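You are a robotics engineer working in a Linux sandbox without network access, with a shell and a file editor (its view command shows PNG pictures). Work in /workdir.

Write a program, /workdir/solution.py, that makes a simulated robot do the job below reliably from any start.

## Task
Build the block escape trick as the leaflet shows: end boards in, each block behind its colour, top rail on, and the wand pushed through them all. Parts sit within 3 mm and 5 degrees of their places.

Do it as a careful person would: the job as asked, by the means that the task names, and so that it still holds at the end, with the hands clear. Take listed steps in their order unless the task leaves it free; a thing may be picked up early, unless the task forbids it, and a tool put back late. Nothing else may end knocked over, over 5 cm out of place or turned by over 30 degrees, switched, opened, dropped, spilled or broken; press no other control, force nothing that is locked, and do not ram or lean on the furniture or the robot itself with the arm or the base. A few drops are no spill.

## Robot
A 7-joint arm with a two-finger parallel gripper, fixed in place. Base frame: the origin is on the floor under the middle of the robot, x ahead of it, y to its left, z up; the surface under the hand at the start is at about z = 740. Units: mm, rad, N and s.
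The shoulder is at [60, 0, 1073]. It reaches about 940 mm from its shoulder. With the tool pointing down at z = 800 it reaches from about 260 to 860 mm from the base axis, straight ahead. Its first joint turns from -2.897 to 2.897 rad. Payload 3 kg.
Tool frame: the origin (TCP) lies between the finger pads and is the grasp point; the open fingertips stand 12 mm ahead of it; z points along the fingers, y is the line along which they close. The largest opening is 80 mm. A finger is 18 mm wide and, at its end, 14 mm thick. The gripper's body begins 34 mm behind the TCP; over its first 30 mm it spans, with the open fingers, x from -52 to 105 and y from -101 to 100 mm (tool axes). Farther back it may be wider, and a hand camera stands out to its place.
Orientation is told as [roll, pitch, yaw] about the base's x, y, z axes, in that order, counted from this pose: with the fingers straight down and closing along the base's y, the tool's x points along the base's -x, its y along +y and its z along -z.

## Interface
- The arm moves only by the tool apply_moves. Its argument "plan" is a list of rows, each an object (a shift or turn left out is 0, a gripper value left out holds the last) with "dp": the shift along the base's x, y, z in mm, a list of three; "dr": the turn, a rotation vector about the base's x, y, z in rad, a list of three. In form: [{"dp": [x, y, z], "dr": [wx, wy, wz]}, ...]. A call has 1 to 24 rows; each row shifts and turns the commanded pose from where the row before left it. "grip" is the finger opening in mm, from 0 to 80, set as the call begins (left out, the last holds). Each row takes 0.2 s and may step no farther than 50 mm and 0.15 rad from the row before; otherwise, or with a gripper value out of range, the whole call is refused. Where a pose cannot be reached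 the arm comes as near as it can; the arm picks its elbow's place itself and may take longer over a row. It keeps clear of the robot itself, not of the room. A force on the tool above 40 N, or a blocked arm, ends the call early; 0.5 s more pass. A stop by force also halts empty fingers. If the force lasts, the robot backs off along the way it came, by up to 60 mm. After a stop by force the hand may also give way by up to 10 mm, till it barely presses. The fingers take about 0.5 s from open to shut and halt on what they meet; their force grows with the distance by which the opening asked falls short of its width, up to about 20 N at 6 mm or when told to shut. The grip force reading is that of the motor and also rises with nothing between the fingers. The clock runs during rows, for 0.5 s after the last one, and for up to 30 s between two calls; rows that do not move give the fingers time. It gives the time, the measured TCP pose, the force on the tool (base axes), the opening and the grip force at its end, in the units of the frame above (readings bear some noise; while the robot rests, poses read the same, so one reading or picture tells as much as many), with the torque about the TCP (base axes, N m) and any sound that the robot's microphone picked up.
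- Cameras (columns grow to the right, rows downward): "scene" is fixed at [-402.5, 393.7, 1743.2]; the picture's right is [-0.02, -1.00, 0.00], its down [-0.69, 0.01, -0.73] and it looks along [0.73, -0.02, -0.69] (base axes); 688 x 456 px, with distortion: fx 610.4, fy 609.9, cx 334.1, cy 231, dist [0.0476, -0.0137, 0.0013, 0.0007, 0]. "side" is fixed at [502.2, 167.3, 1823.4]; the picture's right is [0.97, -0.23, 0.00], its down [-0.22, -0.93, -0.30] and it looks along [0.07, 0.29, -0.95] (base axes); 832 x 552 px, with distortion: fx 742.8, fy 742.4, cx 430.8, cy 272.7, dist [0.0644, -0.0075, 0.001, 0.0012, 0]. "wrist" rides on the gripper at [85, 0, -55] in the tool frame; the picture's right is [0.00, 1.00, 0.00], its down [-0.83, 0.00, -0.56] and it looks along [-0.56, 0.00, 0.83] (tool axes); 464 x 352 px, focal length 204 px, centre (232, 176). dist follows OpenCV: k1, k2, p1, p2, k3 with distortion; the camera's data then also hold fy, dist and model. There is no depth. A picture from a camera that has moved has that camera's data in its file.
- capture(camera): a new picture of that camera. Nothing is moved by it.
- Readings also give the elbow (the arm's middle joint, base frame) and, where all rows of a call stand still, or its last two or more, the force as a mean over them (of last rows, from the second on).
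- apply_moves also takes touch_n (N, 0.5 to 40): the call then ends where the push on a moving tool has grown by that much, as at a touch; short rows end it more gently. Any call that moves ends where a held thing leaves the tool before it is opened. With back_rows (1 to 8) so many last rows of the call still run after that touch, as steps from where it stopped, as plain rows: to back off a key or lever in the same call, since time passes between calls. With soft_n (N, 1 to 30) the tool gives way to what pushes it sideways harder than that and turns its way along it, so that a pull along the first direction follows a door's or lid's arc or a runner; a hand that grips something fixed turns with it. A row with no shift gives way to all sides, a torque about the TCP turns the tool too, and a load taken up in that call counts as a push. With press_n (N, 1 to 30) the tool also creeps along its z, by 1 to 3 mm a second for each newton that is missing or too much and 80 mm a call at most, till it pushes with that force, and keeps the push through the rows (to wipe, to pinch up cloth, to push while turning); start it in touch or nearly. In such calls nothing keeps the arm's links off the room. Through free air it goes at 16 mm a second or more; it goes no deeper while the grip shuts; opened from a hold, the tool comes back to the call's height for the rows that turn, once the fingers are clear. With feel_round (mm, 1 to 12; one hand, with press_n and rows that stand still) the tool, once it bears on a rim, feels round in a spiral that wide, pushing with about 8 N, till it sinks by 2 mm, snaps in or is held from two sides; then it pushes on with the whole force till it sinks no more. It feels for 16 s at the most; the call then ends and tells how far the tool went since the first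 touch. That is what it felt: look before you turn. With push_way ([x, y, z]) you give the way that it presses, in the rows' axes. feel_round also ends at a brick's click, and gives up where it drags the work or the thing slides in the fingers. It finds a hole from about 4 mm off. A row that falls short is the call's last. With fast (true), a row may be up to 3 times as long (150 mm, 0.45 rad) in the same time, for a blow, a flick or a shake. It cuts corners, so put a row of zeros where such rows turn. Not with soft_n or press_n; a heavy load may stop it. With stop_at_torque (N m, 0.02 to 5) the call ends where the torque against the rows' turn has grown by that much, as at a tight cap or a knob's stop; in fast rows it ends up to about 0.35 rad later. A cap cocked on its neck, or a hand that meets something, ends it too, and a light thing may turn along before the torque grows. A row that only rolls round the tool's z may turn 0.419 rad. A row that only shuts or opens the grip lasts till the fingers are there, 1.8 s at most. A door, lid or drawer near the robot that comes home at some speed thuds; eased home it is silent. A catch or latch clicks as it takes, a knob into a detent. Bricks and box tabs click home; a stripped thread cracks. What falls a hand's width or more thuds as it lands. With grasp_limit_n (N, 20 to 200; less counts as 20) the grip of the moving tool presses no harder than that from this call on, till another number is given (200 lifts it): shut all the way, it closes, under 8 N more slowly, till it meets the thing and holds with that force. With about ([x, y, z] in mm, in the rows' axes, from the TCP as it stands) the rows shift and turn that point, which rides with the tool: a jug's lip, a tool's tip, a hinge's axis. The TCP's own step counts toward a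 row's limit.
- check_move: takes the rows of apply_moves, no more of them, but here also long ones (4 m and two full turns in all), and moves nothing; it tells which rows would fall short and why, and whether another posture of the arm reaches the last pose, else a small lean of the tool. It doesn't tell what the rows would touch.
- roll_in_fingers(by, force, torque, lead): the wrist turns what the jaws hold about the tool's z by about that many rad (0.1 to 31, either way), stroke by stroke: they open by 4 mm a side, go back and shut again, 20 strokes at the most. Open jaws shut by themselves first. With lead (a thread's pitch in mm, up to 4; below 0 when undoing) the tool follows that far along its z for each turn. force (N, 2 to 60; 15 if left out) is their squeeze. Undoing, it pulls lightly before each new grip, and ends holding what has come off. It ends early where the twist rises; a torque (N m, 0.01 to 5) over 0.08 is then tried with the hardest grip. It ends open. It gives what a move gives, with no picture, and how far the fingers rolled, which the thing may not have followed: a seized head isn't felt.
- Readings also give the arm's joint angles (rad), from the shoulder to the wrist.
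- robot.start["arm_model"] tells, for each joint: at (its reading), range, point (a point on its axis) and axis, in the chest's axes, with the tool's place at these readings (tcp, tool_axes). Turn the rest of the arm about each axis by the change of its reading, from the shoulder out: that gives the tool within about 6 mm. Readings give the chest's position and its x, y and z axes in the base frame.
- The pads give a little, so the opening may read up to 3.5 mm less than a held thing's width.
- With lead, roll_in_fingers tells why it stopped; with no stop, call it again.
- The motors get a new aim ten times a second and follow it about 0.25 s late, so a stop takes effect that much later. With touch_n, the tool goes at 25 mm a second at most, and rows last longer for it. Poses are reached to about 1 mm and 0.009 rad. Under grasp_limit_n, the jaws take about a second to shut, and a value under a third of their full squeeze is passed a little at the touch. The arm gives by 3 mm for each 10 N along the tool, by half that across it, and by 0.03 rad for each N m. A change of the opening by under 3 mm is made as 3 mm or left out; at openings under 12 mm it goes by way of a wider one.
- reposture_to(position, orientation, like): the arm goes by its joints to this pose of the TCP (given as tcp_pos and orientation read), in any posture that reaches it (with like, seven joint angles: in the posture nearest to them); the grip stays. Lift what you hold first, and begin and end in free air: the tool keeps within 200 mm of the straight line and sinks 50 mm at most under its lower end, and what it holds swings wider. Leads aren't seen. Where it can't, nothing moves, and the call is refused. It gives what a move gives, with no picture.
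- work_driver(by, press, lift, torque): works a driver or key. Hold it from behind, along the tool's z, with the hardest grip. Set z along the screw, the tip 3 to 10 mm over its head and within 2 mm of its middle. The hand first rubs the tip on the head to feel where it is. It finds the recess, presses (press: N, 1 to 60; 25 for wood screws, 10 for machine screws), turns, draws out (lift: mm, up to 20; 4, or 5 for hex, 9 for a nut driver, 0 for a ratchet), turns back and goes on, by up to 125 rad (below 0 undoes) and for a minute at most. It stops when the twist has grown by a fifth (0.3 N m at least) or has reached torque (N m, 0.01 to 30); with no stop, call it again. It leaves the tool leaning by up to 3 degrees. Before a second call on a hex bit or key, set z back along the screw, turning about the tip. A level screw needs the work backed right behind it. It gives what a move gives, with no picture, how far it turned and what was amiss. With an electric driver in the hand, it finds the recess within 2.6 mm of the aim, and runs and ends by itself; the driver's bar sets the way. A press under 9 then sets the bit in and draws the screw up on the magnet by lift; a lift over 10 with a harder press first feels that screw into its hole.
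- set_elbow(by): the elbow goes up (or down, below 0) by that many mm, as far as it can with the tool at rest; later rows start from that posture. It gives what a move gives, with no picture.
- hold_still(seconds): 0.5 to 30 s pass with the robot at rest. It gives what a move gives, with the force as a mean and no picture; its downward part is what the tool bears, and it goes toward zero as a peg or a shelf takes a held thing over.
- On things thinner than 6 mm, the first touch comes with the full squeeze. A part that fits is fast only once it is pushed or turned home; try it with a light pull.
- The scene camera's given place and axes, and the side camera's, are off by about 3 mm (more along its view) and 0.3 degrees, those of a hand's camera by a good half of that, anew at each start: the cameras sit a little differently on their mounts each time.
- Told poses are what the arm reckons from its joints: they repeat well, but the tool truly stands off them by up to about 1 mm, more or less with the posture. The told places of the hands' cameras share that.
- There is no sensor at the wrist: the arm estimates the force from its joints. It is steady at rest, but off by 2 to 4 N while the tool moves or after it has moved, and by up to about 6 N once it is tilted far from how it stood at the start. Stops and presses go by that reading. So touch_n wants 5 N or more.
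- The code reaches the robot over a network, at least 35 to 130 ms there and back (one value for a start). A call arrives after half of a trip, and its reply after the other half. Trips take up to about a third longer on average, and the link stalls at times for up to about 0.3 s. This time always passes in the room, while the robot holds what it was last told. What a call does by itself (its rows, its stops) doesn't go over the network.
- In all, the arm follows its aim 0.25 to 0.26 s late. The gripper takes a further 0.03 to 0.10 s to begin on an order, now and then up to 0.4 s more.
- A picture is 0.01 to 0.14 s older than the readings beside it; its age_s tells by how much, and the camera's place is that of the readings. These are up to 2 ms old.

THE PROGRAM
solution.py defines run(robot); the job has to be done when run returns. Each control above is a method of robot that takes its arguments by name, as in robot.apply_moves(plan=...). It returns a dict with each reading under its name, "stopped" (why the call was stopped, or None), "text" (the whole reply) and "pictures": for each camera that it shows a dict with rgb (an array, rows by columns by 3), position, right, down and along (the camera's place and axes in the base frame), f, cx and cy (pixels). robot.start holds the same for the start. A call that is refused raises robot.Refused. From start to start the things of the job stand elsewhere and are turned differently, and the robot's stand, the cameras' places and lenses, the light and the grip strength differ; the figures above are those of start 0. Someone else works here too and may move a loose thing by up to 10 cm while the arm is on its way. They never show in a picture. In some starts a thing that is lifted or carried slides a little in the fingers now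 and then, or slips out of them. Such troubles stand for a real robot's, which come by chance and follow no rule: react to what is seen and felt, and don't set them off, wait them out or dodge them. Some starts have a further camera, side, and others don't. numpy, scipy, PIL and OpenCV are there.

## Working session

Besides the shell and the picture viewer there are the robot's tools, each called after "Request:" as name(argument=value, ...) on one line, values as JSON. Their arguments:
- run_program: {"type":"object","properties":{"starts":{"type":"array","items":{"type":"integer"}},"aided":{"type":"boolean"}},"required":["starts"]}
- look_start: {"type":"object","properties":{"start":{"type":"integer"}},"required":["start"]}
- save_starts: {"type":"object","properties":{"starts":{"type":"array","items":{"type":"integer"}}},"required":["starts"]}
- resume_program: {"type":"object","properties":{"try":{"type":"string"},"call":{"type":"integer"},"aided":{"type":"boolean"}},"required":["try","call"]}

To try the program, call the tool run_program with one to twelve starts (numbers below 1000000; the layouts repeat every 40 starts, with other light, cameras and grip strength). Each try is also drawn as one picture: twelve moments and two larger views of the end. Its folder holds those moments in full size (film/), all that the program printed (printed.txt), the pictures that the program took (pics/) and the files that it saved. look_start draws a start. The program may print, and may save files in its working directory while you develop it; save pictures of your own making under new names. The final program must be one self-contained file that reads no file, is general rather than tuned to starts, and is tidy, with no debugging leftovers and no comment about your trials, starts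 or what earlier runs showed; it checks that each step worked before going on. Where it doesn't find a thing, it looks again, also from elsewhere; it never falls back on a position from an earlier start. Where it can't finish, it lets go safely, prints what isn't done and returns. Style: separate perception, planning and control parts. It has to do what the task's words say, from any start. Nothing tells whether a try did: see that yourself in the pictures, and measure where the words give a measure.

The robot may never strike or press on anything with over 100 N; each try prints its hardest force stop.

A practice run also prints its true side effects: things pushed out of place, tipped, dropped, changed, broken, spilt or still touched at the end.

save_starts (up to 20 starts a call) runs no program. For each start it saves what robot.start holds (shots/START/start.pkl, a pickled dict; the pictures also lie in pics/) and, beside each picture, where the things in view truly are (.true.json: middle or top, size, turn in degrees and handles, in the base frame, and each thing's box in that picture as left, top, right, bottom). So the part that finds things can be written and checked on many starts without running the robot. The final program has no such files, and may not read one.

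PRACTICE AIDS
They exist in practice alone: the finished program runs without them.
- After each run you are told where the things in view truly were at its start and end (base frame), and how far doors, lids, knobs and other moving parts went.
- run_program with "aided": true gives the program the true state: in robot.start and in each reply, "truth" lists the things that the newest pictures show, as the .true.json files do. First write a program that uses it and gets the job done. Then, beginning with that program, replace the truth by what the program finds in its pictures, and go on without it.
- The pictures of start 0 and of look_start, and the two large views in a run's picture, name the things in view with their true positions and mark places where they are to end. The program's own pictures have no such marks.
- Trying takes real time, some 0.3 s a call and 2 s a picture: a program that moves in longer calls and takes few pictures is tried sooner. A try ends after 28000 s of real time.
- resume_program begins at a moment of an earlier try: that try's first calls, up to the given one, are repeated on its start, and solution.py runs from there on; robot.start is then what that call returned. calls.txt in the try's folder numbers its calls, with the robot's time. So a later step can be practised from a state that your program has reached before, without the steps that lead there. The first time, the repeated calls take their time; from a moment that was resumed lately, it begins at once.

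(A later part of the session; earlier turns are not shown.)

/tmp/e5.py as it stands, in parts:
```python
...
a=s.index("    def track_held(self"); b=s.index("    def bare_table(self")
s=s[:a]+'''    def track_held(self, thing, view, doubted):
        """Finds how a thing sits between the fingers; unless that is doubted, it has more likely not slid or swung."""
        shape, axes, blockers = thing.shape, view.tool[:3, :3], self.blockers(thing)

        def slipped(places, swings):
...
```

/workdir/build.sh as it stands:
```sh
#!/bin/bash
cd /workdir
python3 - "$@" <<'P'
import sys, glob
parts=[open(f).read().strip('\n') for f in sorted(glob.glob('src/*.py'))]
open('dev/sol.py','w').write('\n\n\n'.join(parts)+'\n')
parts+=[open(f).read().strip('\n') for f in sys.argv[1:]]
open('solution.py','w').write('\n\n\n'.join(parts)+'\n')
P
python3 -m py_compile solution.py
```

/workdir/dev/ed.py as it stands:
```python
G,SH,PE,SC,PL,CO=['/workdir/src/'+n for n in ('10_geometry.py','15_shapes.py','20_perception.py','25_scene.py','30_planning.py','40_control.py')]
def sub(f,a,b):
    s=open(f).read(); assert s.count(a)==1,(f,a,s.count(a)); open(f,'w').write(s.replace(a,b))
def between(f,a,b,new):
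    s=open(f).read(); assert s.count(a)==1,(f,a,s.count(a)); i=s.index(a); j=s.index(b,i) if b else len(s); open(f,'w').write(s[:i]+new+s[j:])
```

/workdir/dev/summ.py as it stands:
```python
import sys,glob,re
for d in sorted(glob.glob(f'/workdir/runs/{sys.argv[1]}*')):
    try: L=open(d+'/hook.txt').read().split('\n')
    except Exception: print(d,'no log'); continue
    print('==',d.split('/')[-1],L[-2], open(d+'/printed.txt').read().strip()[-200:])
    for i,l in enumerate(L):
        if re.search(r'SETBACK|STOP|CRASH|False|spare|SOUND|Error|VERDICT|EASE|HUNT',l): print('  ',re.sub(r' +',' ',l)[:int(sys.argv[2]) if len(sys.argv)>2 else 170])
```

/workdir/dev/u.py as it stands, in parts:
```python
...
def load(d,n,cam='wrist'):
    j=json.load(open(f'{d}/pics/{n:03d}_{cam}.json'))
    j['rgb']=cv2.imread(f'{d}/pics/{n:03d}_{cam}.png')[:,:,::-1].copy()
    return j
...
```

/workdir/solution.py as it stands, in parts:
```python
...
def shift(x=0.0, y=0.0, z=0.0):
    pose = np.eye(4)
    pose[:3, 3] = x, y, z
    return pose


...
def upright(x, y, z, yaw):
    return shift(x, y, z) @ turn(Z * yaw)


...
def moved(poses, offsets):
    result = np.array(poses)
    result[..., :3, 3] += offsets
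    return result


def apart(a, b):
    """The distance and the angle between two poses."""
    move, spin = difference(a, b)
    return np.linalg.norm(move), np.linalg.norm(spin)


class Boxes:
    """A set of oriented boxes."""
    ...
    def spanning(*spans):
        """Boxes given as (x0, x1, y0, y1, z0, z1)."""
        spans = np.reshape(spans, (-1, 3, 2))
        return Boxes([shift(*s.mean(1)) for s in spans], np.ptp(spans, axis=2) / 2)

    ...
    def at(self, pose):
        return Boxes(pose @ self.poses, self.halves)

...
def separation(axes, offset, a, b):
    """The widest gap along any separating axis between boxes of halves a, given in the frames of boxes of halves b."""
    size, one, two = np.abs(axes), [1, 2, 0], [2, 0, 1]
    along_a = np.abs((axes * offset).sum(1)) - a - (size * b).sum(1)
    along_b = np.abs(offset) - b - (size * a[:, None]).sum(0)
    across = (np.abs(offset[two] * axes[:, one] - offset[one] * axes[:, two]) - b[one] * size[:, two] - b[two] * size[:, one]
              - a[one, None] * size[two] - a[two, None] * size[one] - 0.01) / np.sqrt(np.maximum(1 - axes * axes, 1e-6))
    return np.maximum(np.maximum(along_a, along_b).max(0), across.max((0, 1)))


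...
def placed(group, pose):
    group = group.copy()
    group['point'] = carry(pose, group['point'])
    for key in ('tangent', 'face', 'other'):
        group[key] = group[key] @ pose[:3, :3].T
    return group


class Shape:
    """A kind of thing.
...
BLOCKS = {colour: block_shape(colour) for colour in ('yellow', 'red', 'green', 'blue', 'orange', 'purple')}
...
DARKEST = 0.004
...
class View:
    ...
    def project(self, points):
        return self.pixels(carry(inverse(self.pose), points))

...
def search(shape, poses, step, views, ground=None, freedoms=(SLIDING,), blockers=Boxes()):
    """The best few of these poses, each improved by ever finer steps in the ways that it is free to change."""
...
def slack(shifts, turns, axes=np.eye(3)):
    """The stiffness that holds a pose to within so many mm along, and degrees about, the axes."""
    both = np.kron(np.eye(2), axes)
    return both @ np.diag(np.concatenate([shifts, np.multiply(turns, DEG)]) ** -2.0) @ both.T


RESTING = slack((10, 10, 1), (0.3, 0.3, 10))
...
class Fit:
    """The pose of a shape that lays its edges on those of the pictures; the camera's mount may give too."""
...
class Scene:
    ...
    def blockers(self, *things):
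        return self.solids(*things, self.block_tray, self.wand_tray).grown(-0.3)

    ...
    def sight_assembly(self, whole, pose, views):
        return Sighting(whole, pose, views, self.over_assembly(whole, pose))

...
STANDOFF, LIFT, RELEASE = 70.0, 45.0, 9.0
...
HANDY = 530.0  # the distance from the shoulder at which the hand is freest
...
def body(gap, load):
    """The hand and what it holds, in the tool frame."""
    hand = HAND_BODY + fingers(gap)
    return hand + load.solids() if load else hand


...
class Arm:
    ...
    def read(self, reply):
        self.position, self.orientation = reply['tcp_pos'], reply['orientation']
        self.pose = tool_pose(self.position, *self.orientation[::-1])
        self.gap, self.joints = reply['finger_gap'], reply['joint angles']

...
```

```bash
cd /workdir; python3 dev/summ.py 039 150 | grep -v "SOUND\|SETBACK in move\|EASE\|locate .* False"; grep -c SHOVED runs/039*/hook.txt | grep -v ":0"
```

```text
== 039_start224 [410s c222 p51] cpu 66 
   [106s c45 p14] STOP stopped in row 12: the held thing left the tool; the commanded pose is now the measured one [] [527.9, 479.6, 865.7] [-1.2, -0.3, 
   [110s c48 p14] HUNT end board
   [410s c222 p51] VERDICT n 10 worst 1.4 blue block yaw 0 wand [0.5 0.8 0. ]
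== 039_start225 [383s c204 p47] cpu 53 
   [383s c204 p47] VERDICT n 10 worst 1.7 green block yaw 0 wand [0. 0. 0.]
== 039_start226 [381s c208 p47] cpu 51 
   [381s c208 p47] VERDICT n 10 worst 1.3 purple block yaw 0 wand [ 0. -0. 0.]
== 039_start227 [417s c224 p53] cpu 68 
   [54s c21 p10] HUNT end board
   [417s c224 p53] VERDICT n 10 worst 1.4 black wand yaw 1 wand [-1.4 0.2 0. ]
== 039_start229 [367s c204 p48] cpu 54 
   [367s c204 p48] VERDICT n 10 worst 1.5 orange block yaw 0 wand [-0.9 0.5 0. ]
== 039_start230 [382s c206 p47] cpu 52 
   [382s c206 p47] VERDICT n 10 worst 1.6 end board yaw 1 wand [-1. 0.1 0. ]
== 039_start231 [435s c246 p57] cpu 60 
   [177s c87 p23] STOP stopped in row 12: the held thing left the tool; the commanded pose is now the measured one [] [611.5, 127.9, 865.4] [1.5, -1.7, -
   [180s c90 p23] HUNT yellow block
   [407s c233 p55] plinth False [-0.1 0.2 -0. ] [ 0. -0. 0.] q0.10 err [0.3 0. 0.2] -0.1
   [435s c246 p57] VERDICT n 10 worst 1.0 black wand yaw 0 wand [-1. -0.3 0. ]
== 039_start232 [366s c207 p48] cpu 54 
   [366s c207 p48] VERDICT n 10 worst 1.4 orange block yaw 1 wand [0. 0. 0.]
== 039_start233 [381s c203 p47] cpu 57 
   [381s c203 p47] VERDICT n 10 worst 1.9 end board yaw 0 wand [0. 0. 0.]
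== 039_start234 [387s c210 p49] cpu 55 
   [265s c149 p34] track purple block False [0. 0. 0.] [ 0. -0. 0.] q-0/-0.00 err [ 1.4 0.5 -0.2] 0.3 SEAT [ 0. -0. 0.] [0. 0. 0.]
   [387s c210 p49] VERDICT n 10 worst 1.4 top rail yaw 1 wand [-0.9 0.5 0. ]
== 039_start263 [469s c271 p59] cpu 64 
   [218s c121 p29] STOP stopped in row 4: the held thing left the tool; the commanded pose is now the measured one [] [304.6, 632.1, 865.0] [-1.3, 1.8, 0
   [222s c124 p29] HUNT orange block
   [244s c137 p33] STOP stopped in row 3: the held thing left the tool; the commanded pose is now the measured one [] [261.4, 625.9, 814.0] [-0.2, 1.6, 0
   [249s c141 p33] HUNT orange block
   [286s c161 p38] INSERT r532 tw46 p-35 ro-0 spare end [-0.2 -0.4 -0.4] [ 0.2 -0.3 0. ] touch [-1.4, 0.6, 0.1]
   [469s c271 p59] VERDICT n 10 worst 1.4 top rail yaw 0 wand [0.8 0.6 0. ]
== 039_start268 [437s c248 p56] cpu 59 
   [171s c89 p23] STOP stopped in row 4: the held thing left the tool; the commanded pose is now the measured one [] [606.6, 305.4, 864.5] [-1.3, 1.4, -0
   [175s c92 p23] HUNT green block
   [437s c248 p56] VERDICT n 10 worst 1.4 end board yaw 1 wand [-0.4 -0.9 0. ]
```

```bash
cd /workdir; ./build.sh; python3 - <<'E'
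import re,ast,collections
s=open('solution.py').read(); t=ast.parse(s)
names=collections.Counter(re.findall(r'[A-Za-z_][A-Za-z_0-9]*',re.sub(r'"""(.|\n)*?"""|#.*','',s)))
defs=set()
for n in ast.walk(t):
    if isinstance(n,(ast.FunctionDef,ast.ClassDef)): defs.add(n.name)
    elif isinstance(n,ast.Name) and isinstance(n.ctx,ast.Store): defs.add(n.id)
    elif isinstance(n,ast.Attribute) and isinstance(n.ctx,ast.Store): defs.add(n.attr)
    elif isinstance(n,ast.arg): defs.add(n.arg)
print('used once:',sorted(d for d in defs if names[d]<2))
L=s.split('\n'); print(len(L),'lines; longest',sorted(map(len,L))[-8:], 'over 120:',sum(len(l)>120 for l in L))
print([l for l in L if re.search(r'open\(|pickle|truth|print\(|TODO|start \d|earlier run',l)])
E
python3 -m pyflakes solution.py 2>&1 | head; ls runs/039_start224; cat runs/039_start224/printed.txt | head -3
```

```text
used once: ['__add__']
2181 lines; longest [128, 128, 129, 129, 129, 131, 132, 136] over 120: 36
['        print(f\'Not finished: {trouble}. Not in place: {", ".join(missing) or "none that is known"}.\')']
python3.13: No module named pyflakes
calls.txt
film
film.png
hook.txt
log.pkl
pics
printed.txt
solution.py
```

```bash
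cd /workdir; awk 'length>120 {print FILENAME":"FNR": "$0}' src/*.py | cut -c1-190
```

```text
src/10_geometry.py:150:             np.minimum.at(result, first + n, separation(axes, offsets[:, n, m, k], own_halves[:, m], other_halves[:, k]))
src/10_geometry.py:159:     across = (np.abs(offset[two] * axes[:, one] - offset[one] * axes[:, two]) - b[one] * size[:, two] - b[two] * size[:, one]
src/15_shapes.py:125:     return Shape(solids, [exposed(shape.edges, pose) for shape, pose in members], colours, step, least, flips=(), telling=1.0)
src/15_shapes.py:152:                   flips=(X, Y, Z), rests=(Z, X), leans=(Z + 0.4 * Y, Z + Y, Z + 0.4 * X, Z + X, X + 0.4 * Z), telling=2.5)
src/15_shapes.py:167:                  rests=(Z, X, Y), leans=[X + slope * axis for axis in (Y, Z) for slope in (-0.8, -0.35, 0.35, 0.8)], telling=0.3)
src/15_shapes.py:242:     return Shape(Boxes.spanning((-210, 210, -148.5, 148.5, -3, 0)).at(sheet) + Boxes.spanning((-210, 210, 70, 193, 0, 135)),
src/15_shapes.py:243:                  [placed(outer, sheet)], {'white': [placed(group, sheet) for group in paper]}, step=40, least=0.4, flips=())
src/20_perception.py:107:         a, b = (pick(np.dstack([np.log(blurred(view.light, 0.7) + DARKEST), view.free]), view.project(seen), cv2.BORDER_CONSTANT)
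src/20_perception.py:283:         worth = np.where(both, edges['crease'], edges['outline']) * (facing.max(0) > np.where(edges['crease'], 0.1, 0.03))
src/25_scene.py:24:     """How plainly, from 0 to 1, a white tip begins where a wand at this pose has one; seen lengthwise, its black looks pale."""
src/25_scene.py:80:         return [place for place in part.places if all(other.seat is not place for other in self.parts if other is not part)]
src/25_scene.py:108:         seen = sum(np.array([pick(view.evidence(colour, 1), view.project(dots), cv2.BORDER_CONSTANT) for colour in BLOCKS])
src/25_scene.py:129:         """Takes the best of these poses for the thing's, if the views bear it out; a pose in its place counts for more."""
src/25_scene.py:195:         likeliest = max(offset + np.arange(-100, 101, 2), key=lambda at: Sighting(WAND, self.in_holes(at), views, blockers).gain)
src/25_scene.py:236:         fits = (Fit(whole, pose, views, RESTING, blockers) for pose in [self.plinth.pose, *search(whole, poses, whole.step, views)[:2]])
src/25_scene.py:244:         """Fits the plinth anew, for it may be nudged and the arm errs in each posture; tells whether it may be there."""
src/25_scene.py:247:         best = self.sight_assembly(whole, fit.pose if fit.match > 0.45 and apart(fit.pose, pose)[0] < 2.5 else pose, views)
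src/25_scene.py:250:             fit = Fit(whole, near, views, slack((2, 2, 0.7), (0.1, 0.1, 0.5)), self.blockers(self.plinth, *self.seated()))
src/25_scene.py:305:             found = Sighting.of(shape, Fit(shape, start, [view], slack(shifts, turns, axes), blockers, blur), [view], blockers)
src/25_scene.py:309:         starts = list(search(shape, grid, 4.0, [view], freedoms=[np.kron(np.eye(2), axes.T)[[2, 0, 4]]], blockers=blockers)[:3])
src/30_planning.py:62:     """A pose high over the table, on the same side and with the same twist, at which the upper arm can stand upright."""
src/30_planning.py:132:         found.append((frame(np.cross(way * axis, ahead), way * axis, ahead, point) @ shift(z=-depth), width, cost + extra))
src/30_planning.py:266:         return sum((np.abs((poses - pose) * (60, 60, 60, 1)).max((-1, -2)) < 8 for pose in self.failed), np.zeros(poses.shape[:-2]))
src/30_planning.py:269:         """How awkward each row of tool poses is, with the fingers wider by each of some amounts; infinite if it cannot be."""
src/30_planning.py:281:             charge(cost[k:k + 1], widths == width, lambda poses: fingers(width, extra).clearance(poses, obstacles, 4.0), 0, 4, 1.2)
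src/30_planning.py:310:             stops = np.stack([tools, (tools + hovers) / 2, hovers, moved(hovers, LIFT * Z), tools @ shift(z=-STANDOFF)], 1)
src/30_planning.py:375:                 stops = np.stack([moved(tools, step + rise * Z) for step in (0 * way, way) for rise in (0, STANDOFF)], 1)
src/30_planning.py:394:         places = places[(np.abs(np.linalg.norm(places - SHOULDER, axis=1) - HANDY) < 150) & (self.scene.outside(places) < 0)]
src/30_planning.py:421:                 places = [Place(None, moved(pose, rise * Z), hover=LIFT, entry=0, leeway=8, cost=rise) for rise in (0, 5, 12)]
src/30_planning.py:455:         options = np.array(list(itertools.product(np.arange(-170, 181, 10) * DEG, (-22, -10, 0, 12, 25), (1, 1.3, 1.7, 2.3))))
src/30_planning.py:458:                           @ shift(*(-CAMERA_MOUNT[:3, 3] - towards * distance * scale)) for side, pitch, scale in options])
src/30_planning.py:472:         for rise, radii, steep in itertools.product((-30, 0, 40, 90, 160), ((0, 999), (400, 640), (400, 500)), (0, 35, 70)):
src/30_planning.py:474:             out, back = ([end, [*end[:2], min(end[2] + steep, top), *end[3:]], [np.clip(end[0], *radii), end[1], top, *end[3:]]]
src/40_control.py:180:         """The arm picks its own postures, and may run a joint to its end; it takes the plain posture again in free air."""
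src/40_control.py:249:             scene.refresh([scene.block_tray, scene.wand_tray] + scene.loose(thing, self.load and self.load.thing), views)
src/40_control.py:523:                     easy = (p for p in waiting if p.pose is not None and self.planner.grasp(p, self.arm.aim, indirect=False))
```

```bash
cd /workdir; cp solution.py /tmp/before.py; cd dev; cat > e55.py <<'E'
from ed import *
def brk(f,a,b,indent):
    sub(f,a+' '+b,a+'\n'+' '*indent+b)
brk(G,"np.minimum.at(result, first + n,","separation(axes",26)
between(G,"    across = (np.abs(offset[two]","    return np.maximum(np.maximum(along_a",'''    across = (np.abs(offset[two] * axes[:, one] - offset[one] * axes[:, two])
              - b[one] * size[:, two] - b[two] * size[:, one] - a[one, None] * size[two] - a[two, None] * size[one]
              - 0.01) / np.sqrt(np.maximum(1 - axes * axes, 1e-6))
''')
brk(SH,"for shape, pose in members], colours, step, least,","flips=()",17)
brk(SH,"X + 0.4 * Z),","telling=2.5)",18)
brk(SH,"(-0.8, -0.35, 0.35, 0.8)],","telling=0.3)",17)
between(SH,"    return Shape(Boxes.spanning((-210, 210, -148.5","\n\n\nBLOCKS",'''    return Shape(Boxes.spanning((-210, 210, -148.5, 148.5, -3, 0)).at(sheet)
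                 + Boxes.spanning((-210, 210, 70, 193, 0, 135)),
                 [placed(outer, sheet)], {'white': [placed(group, sheet) for group in paper]},
                 step=40, least=0.4, flips=())''')
brk(PE,"+ DARKEST), view.free]),","view.project(seen)",21)
sub(PE,"worth = np.where(both, edges['crease'], edges['outline']) * (facing.max(0) > np.where(edges['crease'], 0.1, 0.03))","worth = (np.where(both, edges['crease'], edges['outline'])\n                 * (facing.max(0) > np.where(edges['crease'], 0.1, 0.03)))")
sub(SC,"How plainly, from 0 to 1, a white tip begins where a wand at this pose has one; seen lengthwise, its black looks pale.","How plainly, from 0 to 1, the view shows a white tip begin where a wand at this pose has one.")
brk(SC,"return [place for place in part.places","if all(",16)
sub(SC,"cv2.BORDER_CONSTANT) for colour in BLOCKS])\n                   for view in views)","cv2.BORDER_CONSTANT)\n                             for colour in BLOCKS]) for view in views)")
sub(SC,"Takes the best of these poses for the thing's, if the views bear it out; a pose in its place counts for more.","Takes the best of these poses for the thing's, if the views bear it out; one in its place counts more.")
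brk(SC,"np.arange(-100, 101, 2),","key=lambda at",24)
brk(SC,"fits = (Fit(whole, pose, views, RESTING, blockers)","for pose in [self.plinth",16)
sub(SC,"Fits the plinth anew, for it may be nudged and the arm errs in each posture; tells whether it may be there.","Fits the plinth anew, for it may be nudged and the arm errs by posture; tells whether it may be there.")
sub(SC,"best = self.sight_assembly(whole, fit.pose if fit.match > 0.45 and apart(fit.pose, pose)[0] < 2.5 else pose, views)","best = self.sight_assembly(whole, fit.pose if fit.match > 0.45 and apart(fit.pose, pose)[0] < 2.5 else pose,\n                                   views)")
brk(SC,"slack((2, 2, 0.7), (0.1, 0.1, 0.5)),","self.blockers(",22)
brk(SC,"slack(shifts, turns, axes), blockers, blur),","[view], blockers)",32)
brk(SC,"axes.T)[[2, 0, 4]]],","blockers=blockers)[:3])",29)
sub(PL,"A pose high over the table, on the same side and with the same twist, at which the upper arm can stand upright.","A pose high over the table, on the same side and with the same twist, where the upper arm can stand upright.")
brk(PL,"ahead, point) @ shift(z=-depth),","width, cost + extra))",22)
brk(PL,"< 8 for pose in self.failed),","np.zeros(",19)
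sub(PL,"How awkward each row of tool poses is, with the fingers wider by each of some amounts; infinite if it cannot be.","How awkward each row of tool poses is, for each extra opening of the fingers; infinite if it cannot be.")
brk(PL,"widths == width,","lambda poses: fingers",19)
brk(PL,"moved(hovers, LIFT * Z),","tools @ shift(z=-STANDOFF)], 1)",30)
brk(PL,"np.stack([moved(tools, step + rise * Z)","for step in",34)
brk(PL,"- HANDY) < 150)","& (self.scene.outside",24)
brk(PL,"leeway=8, cost=rise)","for rise in (0, 5, 12)]",26)
brk(PL,"(-22, -10, 0, 12, 25),","(1, 1.3, 1.7, 2.3)",50)
brk(PL,"towards * distance * scale))","for side, pitch",26)
brk(PL,"((0, 999), (400, 640), (400, 500)),","(0, 35, 70))",52)
brk(PL,"min(end[2] + steep, top), *end[3:]],","[np.clip(",26)
sub(CO,"The arm picks its own postures, and may run a joint to its end; it takes the plain posture again in free air.","Takes the plain posture again in free air, for the arm picks its own and may run a joint to its end.")
brk(CO,"self.load and self.load.thing),","views)",26)
brk(CO,"easy = (p for p in waiting","if p.pose is not None",28)
E
python3 e55.py; cd ..; ./build.sh; awk 'length>120 {print FILENAME":"FNR": "$0}' src/*.py | cut -c1-190; cat > dev/same.py <<'E'
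import ast,sys
def norm(f):
    t=ast.parse(open(f).read())
    for n in ast.walk(t):
        if isinstance(n,(ast.FunctionDef,ast.ClassDef,ast.Module)) and ast.get_docstring(n): n.body=n.body[1:]
    return ast.dump(t)
print('same code:',norm(sys.argv[1])==norm(sys.argv[2]))
E
python3 dev/same.py /tmp/before.py solution.py; cat runs/039_start224/calls.txt | tail -3 | cut -c1-200; ls runs/039_start224/pics | tail -4; ls runs/039_start224/film
```

```text
same code: True
221 410.5 s apply_moves
222 410.6 s capture
223 411.8 s capture
257_wrist.json
257_wrist.png
258_scene.json
258_scene.png
00_0s.png
01_31s.png
02_73s.png
03_90s.png
04_107s.png
05_146s.png
06_176s.png
07_220s.png
08_261s.png
09_313s.png
10_389s.png
11_412s.png
```

Request:
run_program(starts=[1035,1036,1037,1038,1039,1040,1041,1042,1043,1044,1045,1046])

```text
start 1035: the program ran to its end; ended at 407 s after 228 calls; force stops 0; side effects: none; picture: runs/040_start1035/film.png
truly, at the start (base frame, mm): weighted plinth middle [516.0, 51.0, 755.0], turned 165.0 degrees; green block middle [628.0, 270.0, 762.0], turned -95.0 degrees; red block middle [579.0, 217.0, 762.0], turned -9.0 degrees; yellow block middle [628.0, 336.0, 762.0], turned -174.0 degrees; purple block middle [564.0, 336.0, 762.0], turned -90.0 degrees; orange block middle [628.0, 204.0, 762.0], turned 0.0 degrees; blue block middle [564.0, 270.0, 762.0], turned 0.0 degrees; end board middle [695.0, 310.0, 774.0], turned -90.0 degrees; end board middle [695.0, 230.0, 774.0], turned -90.0 degrees; top rail middle [737.0, -306.0, 762.0], turned -88.0 degrees; black wand middle [687.0, -308.0, 762.0], turned -88.0 degrees; block escape leaflet middle [895.0, 30.0, 873.0], turned -90.0 degrees; block tray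 middle [630.0, 270.0, 746.0], turned -90.0 degrees; wand tray middle [715.0, -307.0, 751.0], turned -88.0 degrees
truly, at the end (base frame, mm): weighted plinth middle [516.0, 51.0, 755.0], turned 165.0 degrees; green block middle [602.0, 28.0, 781.0], turned 165.0 degrees; red block middle [567.0, 38.0, 781.0], turned -15.0 degrees; yellow block middle [533.0, 47.0, 781.0], turned 165.0 degrees; purple block middle [499.0, 56.0, 781.0], turned 165.0 degrees; orange block middle [464.0, 66.0, 781.0], turned -15.0 degrees; blue block middle [429.0, 75.0, 781.0], turned -15.0 degrees; end board middle [402.0, 82.0, 786.0], turned -15.0 degrees; end board middle [629.0, 21.0, 786.0], turned 165.0 degrees; top rail middle [516.0, 52.0, 807.0], turned -15.0 degrees; black wand middle [516.0, 51.0, 780.0], turned 165.0 degrees; block escape leaflet middle [895.0, 30.0, 873.0], turned -90.0 degrees; block tray middle [630.0, 270.0, 746.0], turned -90.0 degrees; wand tray middle [715.0, -307.0, 751.0], turned -88.0 degrees

start 1036: the program ran to its end; ended at 361 s after 207 calls; force stops 0; side effects: none; picture: runs/040_start1036/film.png
truly, at the start (base frame, mm): weighted plinth middle [356.0, 486.0, 755.0], turned -154.0 degrees; green block middle [253.0, 718.0, 762.0], turned 30.0 degrees; red block middle [261.0, 612.0, 762.0], turned -40.0 degrees; yellow block middle [216.0, 752.0, 762.0], turned -130.0 degrees; purple block middle [170.0, 708.0, 762.0], turned -46.0 degrees; orange block middle [307.0, 657.0, 762.0], turned 44.0 degrees; blue block middle [215.0, 660.0, 762.0], turned 44.0 degrees; end board middle [282.0, 780.0, 774.0], turned -46.0 degrees; end board middle [338.0, 722.0, 774.0], turned -46.0 degrees; top rail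 middle [729.0, 384.0, 762.0], turned -43.0 degrees; black wand middle [695.0, 347.0, 762.0], turned -43.0 degrees; block tray middle [263.0, 706.0, 746.0], turned -46.0 degrees
truly, at the end (base frame, mm): weighted plinth middle [356.0, 486.0, 755.0], turned -154.0 degrees; green block middle [437.0, 526.0, 781.0], turned 25.0 degrees; red block middle [405.0, 509.0, 781.0], turned 26.0 degrees; yellow block middle [373.0, 494.0, 781.0], turned -154.0 degrees; purple block middle [340.0, 478.0, 781.0], turned -154.0 degrees; orange block middle [308.0, 462.0, 781.0], turned 26.0 degrees; blue block middle [275.0, 446.0, 781.0], turned 26.0 degrees; end board middle [461.0, 538.0, 786.0], turned 26.0 degrees; end board middle [251.0, 434.0, 786.0], turned 26.0 degrees; top rail middle [356.0, 486.0, 807.0], turned 26.0 degrees; black wand middle [356.0, 486.0, 780.0], turned 26.0 degrees; block escape leaflet middle [601.0, 736.0, 873.0], turned -46.0 degrees; block tray middle [263.0, 706.0, 746.0], turned -46.0 degrees; wand tray middle [714.0, 368.0, 751.0], turned -43.0 degrees

start 1037: the program ran to its end; ended at 368 s after 201 calls; force stops 0; side effects: none; picture: runs/040_start1037/film.png
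truly, at the start (base frame, mm): weighted plinth middle [543.0, -51.0, 755.0], turned -88.0 degrees; green block middle [628.0, 220.0, 762.0], turned -95.0 degrees; red block middle [564.0, 154.0, 762.0], turned -84.0 degrees; yellow block middle [619.0, 289.0, 762.0], turned -117.0 degrees; purple block middle [564.0, 286.0, 762.0], turned -90.0 degrees; orange block middle [628.0, 154.0, 762.0], turned 0.0 degrees; blue block middle [564.0, 220.0, 762.0], turned 0.0 degrees; end board middle [695.0, 260.0, 774.0], turned -90.0 degrees; end board middle [695.0, 180.0, 774.0], turned -90.0 degrees; top rail middle [745.0, -299.0, 762.0], turned -89.0 degrees; black wand middle [695.0, -299.0, 762.0], turned -89.0 degrees; block tray middle [630.0, 220.0, 746.0], turned -90.0 degrees
truly, at the end (base frame, mm): weighted plinth middle [543.0, -51.0, 755.0], turned -88.0 degrees; green block middle [539.0, 39.0, 781.0], turned -88.0 degrees; red block middle [540.0, 3.0, 781.0], turned -88.0 degrees; yellow block middle [541.0, -33.0, 781.0], turned -88.0 degrees; purple block middle [543.0, -69.0, 781.0], turned -88.0 degrees; orange block middle [544.0, -106.0, 781.0], turned -88.0 degrees; blue block middle [546.0, -141.0, 781.0], turned -88.0 degrees; end board middle [538.0, 66.0, 786.0], turned -88.0 degrees; end board middle [547.0, -168.0, 786.0], turned -88.0 degrees; top rail middle [542.0, -51.0, 807.0], turned -88.0 degrees; black wand middle [542.0, -51.0, 780.0], turned -88.0 degrees; block tray middle [630.0, 220.0, 746.0], turned -90.0 degrees; block escape leaflet middle [895.0, -20.0, 873.0], turned -90.0 degrees; red t-shirt middle [644.0, 476.0, 790.0], its own corners (two of the hem, then the upper outer ends) [[601.0, 378.0, 746.0], [619.0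, 410.0, 745.0], [684.0, 380.0, 774.0], [669.0, 380.0, 748.0]], the middle of its top edge [666.0, 534.0, 823.0], 12% lying open; washing basket middle [650.0, 480.0, 782.0], turned 180.0 degrees

start 1038: the program ran to its end; ended at 459 s after 265 calls; force stops 0; side effects: none; picture: runs/040_start1038/film.png
truly, at the start (base frame, mm): weighted plinth middle [447.0, 397.0, 755.0], turned -154.0 degrees; green block middle [325.0, 616.0, 762.0], turned -48.0 degrees; red block middle [330.0, 525.0, 762.0], turned -37.0 degrees; yellow block middle [276.0, 661.0, 762.0], turned -127.0 degrees; purple block middle [233.0, 614.0, 762.0], turned -43.0 degrees; orange block middle [373.0, 572.0, 762.0], turned 47.0 degrees; blue block middle [281.0, 569.0, 762.0], turned 47.0 degrees; end board middle [340.0, 693.0, 774.0], turned -43.0 degrees; end board middle [399.0, 639.0, 774.0], turned -43.0 degrees; top rail middle [800.0, 320.0, 762.0], turned -45.0 degrees; black wand middle [765.0, 284.0, 762.0], turned -45.0 degrees; block tray middle [326.0, 618.0, 746.0], turned -43.0 degrees
truly, at the end (base frame, mm): weighted plinth middle [447.0, 397.0, 755.0], turned -154.0 degrees; green block middle [527.0, 437.0, 781.0], turned -154.0 degrees; red block middle [495.0, 421.0, 781.0], turned 26.0 degrees; yellow block middle [463.0, 405.0, 781.0], turned -154.0 degrees; purple block middle [430.0, 389.0, 781.0], turned -154.0 degrees; orange block middle [398.0, 373.0, 781.0], turned 26.0 degrees; blue block middle [366.0, 357.0, 781.0], turned -154.0 degrees; end board middle [552.0, 449.0, 786.0], turned -154.0 degrees; end board middle [342.0, 345.0, 786.0], turned 26.0 degrees; top rail middle [446.0, 397.0, 807.0], turned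 26.0 degrees; black wand middle [447.0, 397.0, 780.0], turned 26.0 degrees; block escape leaflet middle [677.0, 663.0, 873.0], turned -47.0 degrees; wand tray middle [785.0, 304.0, 751.0], turned -45.0 degrees; block tray middle [326.0, 618.0, 746.0], turned -43.0 degrees

start 1039: the program ran to its end; ended at 377 s after 213 calls; force stops 0; side effects: none; picture: runs/040_start1039/film.png
truly, at the start (base frame, mm): weighted plinth middle [517.0, -10.0, 755.0], turned 52.0 degrees; green block middle [602.0, 277.0, 762.0], turned -96.0 degrees; red block middle [537.0, 212.0, 762.0], turned -85.0 degrees; yellow block middle [603.0, 343.0, 762.0], turned -175.0 degrees; purple block middle [539.0, 344.0, 762.0], turned -91.0 degrees; orange block middle [601.0, 211.0, 762.0], turned -1.0 degrees; blue block middle [538.0, 278.0, 762.0], turned -1.0 degrees; end board middle [669.0, 317.0, 774.0], turned -91.0 degrees; end board middle [669.0, 237.0, 774.0], turned -91.0 degrees; top rail middle [745.0, -276.0, 762.0], turned -90.0 degrees; black wand middle [695.0, -277.0, 762.0], turned -90.0 degrees; block tray middle [604.0, 277.0, 746.0], turned -91.0 degrees
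truly, at the end (base frame, mm): weighted plinth middle [517.0, -10.0, 755.0], turned 52.0 degrees; green block middle [461.0, -81.0, 781.0], turned -128.0 degrees; red block middle [483.0, -53.0, 781.0], turned -128.0 degrees; yellow block middle [506.0, -24.0, 781.0], turned -128.0 degrees; purple block middle [528.0, 4.0, 781.0], turned -128.0 degrees; orange block middle [550.0, 33.0, 781.0], turned 52.0 degrees; blue block middle [572.0, 61.0, 781.0], turned 52.0 degrees; end board middle [589.0, 83.0, 786.0], turned -128.0 degrees; end board middle [445.0, -103.0, 786.0], turned -128.0 degrees; top rail middle [517.0, -9.0, 807.0], turned -128.0 degrees; black wand middle [517.0, -9.0, 780.0], turned 52.0 degrees; block tray middle [604.0, 277.0, 746.0], turned -91.0 degrees; block escape leaflet middle [895.0, 30.0, 873.0], turned -90.0 degrees; wand tray middle [723.0, -277.0, 751.0], turned -90.0 degrees; red t-shirt middle [644.0, 526.0, 790.0], its own corners (two of the hem, then the upper outer ends) [[601.0, 428.0, 746.0], [619.0, 460.0, 745.0], [684.0, 430.0, 774.0], [669.0, 430.0, 748.0]], the middle of its top edge [666.0, 584.0, 823.0], 12% lying open; washing basket middle [650.0, 530.0, 782.0], turned 180.0 degrees

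start 1040: the program ran to its end; ended at 373 s after 207 calls; force stops 0; side effects: none; picture: runs/040_start1040/film.png
truly, at the start (base frame, mm): weighted plinth middle [506.0, 374.0, 755.0], turned -124.0 degrees; green block middle [420.0, 612.0, 762.0], turned -54.0 degrees; red block middle [415.0, 520.0, 762.0], turned -43.0 degrees; yellow block middle [376.0, 662.0, 762.0], turned -133.0 degrees; purple block middle [328.0, 619.0, 762.0], turned -49.0 degrees; orange block middle [463.0, 562.0, 762.0], turned 41.0 degrees; blue block middle [372.0, 570.0, 762.0], turned 41.0 degrees; end board middle [444.0, 686.0, 774.0], turned -49.0 degrees; end board middle [497.0, 626.0, 774.0], turned -49.0 degrees; top rail middle [871.0, 320.0, 762.0], turned -45.0 degrees; black wand middle [836.0, 284.0, 762.0], turned -45.0 degrees
truly, at the end (base frame, mm): weighted plinth middle [507.0, 374.0, 755.0], turned -124.0 degrees; green block middle [556.0, 449.0, 781.0], turned -124.0 degrees; red block middle [536.0, 419.0, 781.0], turned -124.0 degrees; yellow block middle [516.0, 389.0, 781.0], turned -124.0 degrees; purple block middle [497.0, 359.0, 781.0], turned -124.0 degrees; orange block middle [477.0, 329.0, 781.0], turned 56.0 degrees; blue block middle [457.0, 300.0, 781.0], turned 56.0 degrees; end board middle [442.0, 277.0, 786.0], turned -124.0 degrees; end board middle [572.0, 472.0, 786.0], turned -124.0 degrees; top rail middle [507.0, 375.0, 807.0], turned 56.0 degrees; black wand middle [506.0, 374.0, 780.0], turned 56.0 degrees; block escape leaflet middle [775.0, 633.0, 873.0], turned -45.0 degrees; block tray middle [421.0, 613.0, 746.0], turned -49.0 degrees; wand tray middle [855.0, 304.0, 751.0], turned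 -45.0 degrees

start 1041: the program ran to its end; ended at 386 s after 215 calls; force stops 0; side effects: none; picture: runs/040_start1041/film.png
truly, at the start (base frame, mm): weighted plinth middle [539.0, -74.0, 755.0], turned 69.0 degrees; green block middle [608.0, 323.0, 762.0], turned -103.0 degrees; red block middle [535.0, 267.0, 762.0], turned -92.0 degrees; yellow block middle [618.0, 388.0, 762.0], turned 178.0 degrees; purple block middle [554.0, 397.0, 762.0], turned -98.0 degrees; orange block middle [599.0, 257.0, 762.0], turned -8.0 degrees; blue block middle [558.0, 317.0, 762.0], turned -91.0 degrees; end board middle [680.0, 353.0, 774.0], turned -98.0 degrees; end board middle [669.0, 273.0, 774.0], turned -98.0 degrees; top rail middle [742.0, -240.0, 762.0], turned -90.0 degrees; black wand middle [692.0, -240.0, 762.0], turned -90.0 degrees; wand tray middle [720.0, -240.0, 751.0], turned -90.0 degrees
truly, at the end (base frame, mm): weighted plinth middle [539.0, -74.0, 755.0], turned 69.0 degrees; green block middle [507.0, -158.0, 781.0], turned -111.0 degrees; red block middle [520.0, -124.0, 781.0], turned -111.0 degrees; yellow block middle [533.0, -91.0, 781.0], turned 69.0 degrees; purple block middle [546.0, -57.0, 781.0], turned -111.0 degrees; orange block middle [559.0, -24.0, 781.0], turned -111.0 degrees; blue block middle [572.0, 10.0, 781.0], turned -111.0 degrees; end board middle [583.0, 35.0, 786.0], turned -111.0 degrees; end board middle [496.0, -183.0, 786.0], turned -111.0 degrees; top rail middle [540.0, -74.0, 807.0], turned -112.0 degrees; black wand middle [540.0, -75.0, 780.0], turned -111.0 degrees; block tray middle [610.0, 322.0, 746.0], turned -98.0 degrees; block escape leaflet middle [899.0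, 113.0, 873.0], turned -89.0 degrees; wand tray middle [720.0, -240.0, 751.0], turned -90.0 degrees

start 1042: the program ran to its end; ended at 358 s after 202 calls; force stops 0; side effects: none; picture: runs/040_start1042/film.png
truly, at the start (base frame, mm): weighted plinth middle [518.0, -148.0, 755.0], turned -100.0 degrees; green block middle [638.0, 208.0, 762.0], turned -32.0 degrees; red block middle [547.0, 155.0, 762.0], turned -92.0 degrees; yellow block middle [628.0, 277.0, 762.0], turned 178.0 degrees; purple block middle [565.0, 285.0, 762.0], turned -98.0 degrees; orange block middle [611.0, 146.0, 762.0], turned -8.0 degrees; blue block middle [546.0, 230.0, 762.0], turned 84.0 degrees; end board middle [691.0, 242.0, 774.0], turned -98.0 degrees; end board middle [681.0, 163.0, 774.0], turned -98.0 degrees; top rail middle [740.0, -315.0, 762.0], turned -92.0 degrees; black wand middle [690.0, -313.0, 762.0], turned -92.0 degrees; block tray middle [622.0, 211.0, 746.0], turned -98.0 degrees
truly, at the end (base frame, mm): weighted plinth middle [518.0, -148.0, 755.0], turned -100.0 degrees; green block middle [534.0, -59.0, 781.0], turned -100.0 degrees; red block middle [527.0, -95.0, 781.0], turned -100.0 degrees; yellow block middle [521.0, -130.0, 781.0], turned 79.0 degrees; purple block middle [514.0, -165.0, 781.0], turned -100.0 degrees; orange block middle [508.0, -200.0, 781.0], turned -100.0 degrees; blue block middle [501.0, -236.0, 781.0], turned 79.0 degrees; end board middle [539.0, -32.0, 786.0], turned -101.0 degrees; end board middle [496.0, -263.0, 786.0], turned -100.0 degrees; top rail middle [518.0, -147.0, 807.0], turned -101.0 degrees; black wand middle [518.0, -146.0, 780.0], turned -100.0 degrees; block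 tray middle [622.0, 211.0, 746.0], turned -98.0 degrees; block escape leaflet middle [895.0, -20.0, 873.0], turned -90.0 degrees; wand tray middle [718.0, -314.0, 751.0], turned -92.0 degrees

start 1043: the program ran to its end; ended at 432 s after 246 calls; force stops 0; side effects: none; picture: runs/040_start1043/film.png
truly, at the start (base frame, mm): weighted plinth middle [523.0, 428.0, 755.0], turned 28.0 degrees; green block middle [344.0, 622.0, 762.0], turned -55.0 degrees; red block middle [336.0, 530.0, 762.0], turned -44.0 degrees; yellow block middle [301.0, 673.0, 762.0], turned -134.0 degrees; purple block middle [252.0, 632.0, 762.0], turned -50.0 degrees; orange block middle [386.0, 571.0, 762.0], turned 40.0 degrees; blue block middle [294.0, 581.0, 762.0], turned 40.0 degrees; end board middle [370.0, 695.0, 774.0], turned -50.0 degrees; end board middle [421.0, 634.0, 774.0], turned -50.0 degrees; top rail middle [800.0, 320.0, 762.0], turned -45.0 degrees; black wand middle [765.0, 284.0, 762.0], turned -45.0 degrees
truly, at the end (base frame, mm): weighted plinth middle [523.0, 428.0, 755.0], turned 28.0 degrees; green block middle [444.0, 385.0, 781.0], turned -151.0 degrees; red block middle [475.0, 402.0, 781.0], turned -152.0 degrees; yellow block middle [507.0, 420.0, 781.0], turned -152.0 degrees; purple block middle [539.0, 436.0, 781.0], turned -151.0 degrees; orange block middle [570.0, 454.0, 781.0], turned 28.0 degrees; blue block middle [602.0, 470.0, 781.0], turned 28.0 degrees; end board middle [420.0, 372.0, 786.0], turned -151.0 degrees; end board middle [626.0, 484.0, 786.0], turned 28.0 degrees; top rail middle [522.0, 428.0, 807.0], turned 29.0 degrees; black wand middle [523.0, 428.0, 780.0], turned 28.0 degrees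; block escape leaflet middle [689.0, 649.0, 873.0], turned -47.0 degrees; wand tray middle [785.0, 304.0, 751.0], turned -45.0 degrees; block tray middle [345.0, 623.0, 746.0], turned -50.0 degrees

start 1044: the program ran to its end; ended at 374 s after 203 calls; force stops 0; side effects: none; picture: runs/040_start1044/film.png
truly, at the start (base frame, mm): weighted plinth middle [384.0, 420.0, 755.0], turned 17.0 degrees; green block middle [274.0, 664.0, 762.0], turned -54.0 degrees; red block middle [269.0, 572.0, 762.0], turned -43.0 degrees; yellow block middle [231.0, 714.0, 762.0], turned -133.0 degrees; purple block middle [182.0, 672.0, 762.0], turned -49.0 degrees; orange block middle [318.0, 615.0, 762.0], turned 41.0 degrees; blue block middle [226.0, 622.0, 762.0], turned 41.0 degrees; end board middle [298.0, 738.0, 774.0], turned -49.0 degrees; end board middle [351.0, 678.0, 774.0], turned -49.0 degrees; top rail middle [758.0, 353.0, 762.0], turned -46.0 degrees; black wand middle [722.0, 318.0, 762.0], turned -46.0 degrees; block tray middle [276.0, 665.0, 746.0], turned -49.0 degrees
truly, at the end (base frame, mm): weighted plinth middle [384.0, 420.0, 755.0], turned 17.0 degrees; green block middle [298.0, 394.0, 781.0], turned 17.0 degrees; red block middle [332.0, 405.0, 781.0], turned 17.0 degrees; yellow block middle [367.0, 415.0, 781.0], turned -163.0 degrees; purple block middle [401.0, 425.0, 781.0], turned -163.0 degrees; orange block middle [435.0, 436.0, 781.0], turned 17.0 degrees; blue block middle [470.0, 447.0, 781.0], turned 17.0 degrees; end board middle [271.0, 386.0, 786.0], turned 17.0 degrees; end board middle [496.0, 454.0, 786.0], turned -163.0 degrees; top rail middle [383.0, 420.0, 807.0], turned 17.0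 degrees; black wand middle [383.0, 420.0, 780.0], turned 17.0 degrees; block escape leaflet middle [647.0, 689.0, 873.0], turned -45.0 degrees; wand tray middle [742.0, 337.0, 751.0], turned -46.0 degrees; block tray middle [276.0, 666.0, 746.0], turned -49.0 degrees

start 1045: the program ran to its end; ended at 376 s after 212 calls; force stops 0; side effects: none; picture: runs/040_start1045/film.png
truly, at the start (base frame, mm): weighted plinth middle [539.0, 54.0, 755.0], turned 91.0 degrees; green block middle [630.0, 366.0, 762.0], turned 142.0 degrees; red block middle [571.0, 312.0, 762.0], turned -87.0 degrees; yellow block middle [641.0, 441.0, 762.0], turned -177.0 degrees; purple block middle [577.0, 444.0, 762.0], turned -93.0 degrees; orange block middle [635.0, 310.0, 762.0], turned -3.0 degrees; blue block middle [574.0, 378.0, 762.0], turned -3.0 degrees; end board middle [707.0, 413.0, 774.0], turned -93.0 degrees; end board middle [703.0, 333.0, 774.0], turned -93.0 degrees; top rail middle [745.0, -167.0, 762.0], turned -89.0 degrees; black wand middle [695.0, -168.0, 762.0], turned -89.0 degrees; wand tray middle [723.0, -168.0, 751.0], turned -89.0 degrees
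truly, at the end (base frame, mm): weighted plinth middle [539.0, 54.0, 755.0], turned 91.0 degrees; green block middle [540.0, -35.0, 781.0], turned 91.0 degrees; red block middle [539.0, 0.0, 781.0], turned -89.0 degrees; yellow block middle [539.0, 36.0, 781.0], turned 91.0 degrees; purple block middle [538.0, 73.0, 781.0], turned -89.0 degrees; orange block middle [538.0, 108.0, 781.0], turned -89.0 degrees; blue block middle [537.0, 144.0, 781.0], turned -89.0 degrees; end board middle [537.0, 172.0, 786.0], turned -90.0 degrees; end board middle [540.0, -63.0, 786.0], turned -89.0 degrees; top rail middle [539.0, 54.0, 807.0], turned -89.0 degrees; black wand middle [538.0, 53.0, 780.0], turned -89.0 degrees; block tray middle [640.0, 375.0, 746.0], turned -93.0 degrees; block escape leaflet middle [895.0, 130.0, 873.0], turned -90.0 degrees; wand tray middle [723.0, -168.0, 751.0], turned -89.0 degrees; red t-shirt middle [644.0, 626.0, 790.0], its own corners (two of the hem, then the upper outer ends) [[601.0, 528.0, 746.0], [619.0, 560.0, 745.0], [684.0, 530.0, 774.0], [669.0, 530.0, 748.0]], the middle of its top edge [666.0, 684.0, 823.0], 12% lying open

start 1046: the program ran to its end; ended at 415 s after 233 calls; force stops 0; side effects: none; picture: runs/040_start1046/film.png
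truly, at the start (base frame, mm): weighted plinth middle [482.0, 355.0, 755.0], turned 153.0 degrees; green block middle [261.0, 710.0, 762.0], turned -41.0 degrees; red block middle [278.0, 619.0, 762.0], turned -30.0 degrees; yellow block middle [208.0, 748.0, 762.0], turned -120.0 degrees; purple block middle [171.0, 696.0, 762.0], turned -36.0 degrees; orange block middle [301.0, 668.0, 762.0], turned -28.0 degrees; blue block middle [224.0, 658.0, 762.0], turned 54.0 degrees; end board middle [268.0, 788.0, 774.0], turned -36.0 degrees; end board middle [333.0, 741.0, 774.0], turned -36.0 degrees; top rail middle [713.0, 406.0, 762.0], turned -44.0 degrees; black wand middle [678.0, 370.0, 762.0], turned -44.0 degrees; block tray middle [263.0, 712.0, 746.0], turned -36.0 degrees
truly, at the end (base frame, mm): weighted plinth middle [482.0, 355.0, 755.0], turned 153.0 degrees; green block middle [562.0, 313.0, 781.0], turned -27.0 degrees; red block middle [531.0, 330.0, 781.0], turned -27.0 degrees; yellow block middle [499.0, 347.0, 781.0], turned 153.0 degrees; purple block middle [467.0, 363.0, 781.0], turned -27.0 degrees; orange block middle [435.0, 380.0, 781.0], turned -27.0 degrees; blue block middle [403.0, 396.0, 781.0], turned -27.0 degrees; end board middle [586.0, 302.0, 786.0], turned -27.0 degrees; end board middle [378.0, 409.0, 786.0], turned -27.0 degrees; top rail middle [483.0, 355.0, 807.0], turned -27.0 degrees; black wand middle [483.0, 355.0, 780.0], turned 153.0 degrees; wand tray middle [698.0, 390.0, 751.0], turned -44.0 degrees; block escape leaflet middle [611.0, 725.0, 873.0], turned -45.0 degrees
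```

```bash
cd /workdir; cp solution.py solution_run040.py; cat > dev/measure.py <<'E'
"""lines: start, plinth x y yaw; then x y yaw of green red yellow purple orange blue board board rail wand (heights all 781/786/807/780)"""
import sys, numpy as np
for l in open(sys.argv[1]):
    v=np.array(l.replace(';',' ').split(),float); s,P,Q=int(v[0]),v[1:4],v[4:].reshape(10,3)
    a=np.radians(P[2]); R=np.array([[np.cos(a),-np.sin(a)],[np.sin(a),np.cos(a)]])
    p=(Q[:,:2]-P[:2])@R
    goal=np.zeros((10,2)); goal[:6,0]=np.arange(-90,91,36); goal[6:8,0]=117.5*np.sign(p[6:8,0]); assert goal[6,0]==-goal[7,0]
    d=np.hypot(np.linalg.norm(p-goal,axis=1),[0]*9+[1]); t=np.abs((Q[:,2]-P[2]+90)%180-90)
    print(s,'worst %.1f mm, %.0f deg'%(d.max(),t.max()),'OK' if d.max()<=3 and t.max()<=5 else 'FAIL')
E
cat > dev/end040.txt <<'E'
1035 516 51 165; 602 28 165 567 38 -15 533 47 165 499 56 165 464 66 -15 429 75 -15 402 82 -15 629 21 165 516 52 -15 516 51 165
1036 356 486 -154; 437 526 25 405 509 26 373 494 -154 340 478 -154 308 462 26 275 446 26 461 538 26 251 434 26 356 486 26 356 486 26
1037 543 -51 -88; 539 39 -88 540 3 -88 541 -33 -88 543 -69 -88 544 -106 -88 546 -141 -88 538 66 -88 547 -168 -88 542 -51 -88 542 -51 -88
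1038 447 397 -154; 527 437 -154 495 421 26 463 405 -154 430 389 -154 398 373 26 366 357 -154 552 449 -154 342 345 26 446 397 26 447 397 26
1039 517 -10 52; 461 -81 -128 483 -53 -128 506 -24 -128 528 4 -128 550 33 52 572 61 52 589 83 -128 445 -103 -128 517 -9 -128 517 -9 52
1040 507 374 -124; 556 449 -124 536 419 -124 516 389 -124 497 359 -124 477 329 56 457 300 56 442 277 -124 572 472 -124 507 375 56 506 374 56
1041 539 -74 69; 507 -158 -111 520 -124 -111 533 -91 69 546 -57 -111 559 -24 -111 572 10 -111 583 35 -111 496 -183 -111 540 -74 -112 540 -75 -111
1042 518 -148 -100; 534 -59 -100 527 -95 -100 521 -130 79 514 -165 -100 508 -200 -100 501 -236 79 539 -32 -101 496 -263 -100 518 -147 -101 518 -146 -100
1043 523 428 28; 444 385 -151 475 402 -152 507 420 -152 539 436 -151 570 454 28 602 470 28 420 372 -151 626 484 28 522 428 29 523 428 28
1044 384 420 17; 298 394 17 332 405 17 367 415 -163 401 425 -163 435 436 17 470 447 17 271 386 17 496 454 -163 383 420 17 383 420 17
1045 539 54 91; 540 -35 91 539 0 -89 539 36 91 538 73 -89 538 108 -89 537 144 -89 537 172 -90 540 -63 -89 539 54 -89 538 53 -89
1046 482 355 153; 562 313 -27 531 330 -27 499 347 153 467 363 -27 435 380 -27 403 396 -27 586 302 -27 378 409 -27 483 355 -27 483 355 153
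E
python3 dev/measure.py dev/end040.txt; wc -c runs/040*/printed.txt | tail -1; head -c 300 runs/040_start1038/printed.txt
```

```text
1035 worst 1.5 mm, 0 deg OK
1036 worst 1.0 mm, 1 deg OK
1037 worst 1.4 mm, 0 deg OK
1038 worst 1.0 mm, 0 deg OK
1039 worst 1.4 mm, 0 deg OK
1040 worst 1.4 mm, 0 deg OK
1041 worst 2.0 mm, 1 deg OK
1042 worst 2.2 mm, 1 deg OK
1043 worst 1.1 mm, 1 deg OK
1044 worst 1.4 mm, 0 deg OK
1045 worst 1.7 mm, 1 deg OK
1046 worst 1.4 mm, 0 deg OK
0 total
```

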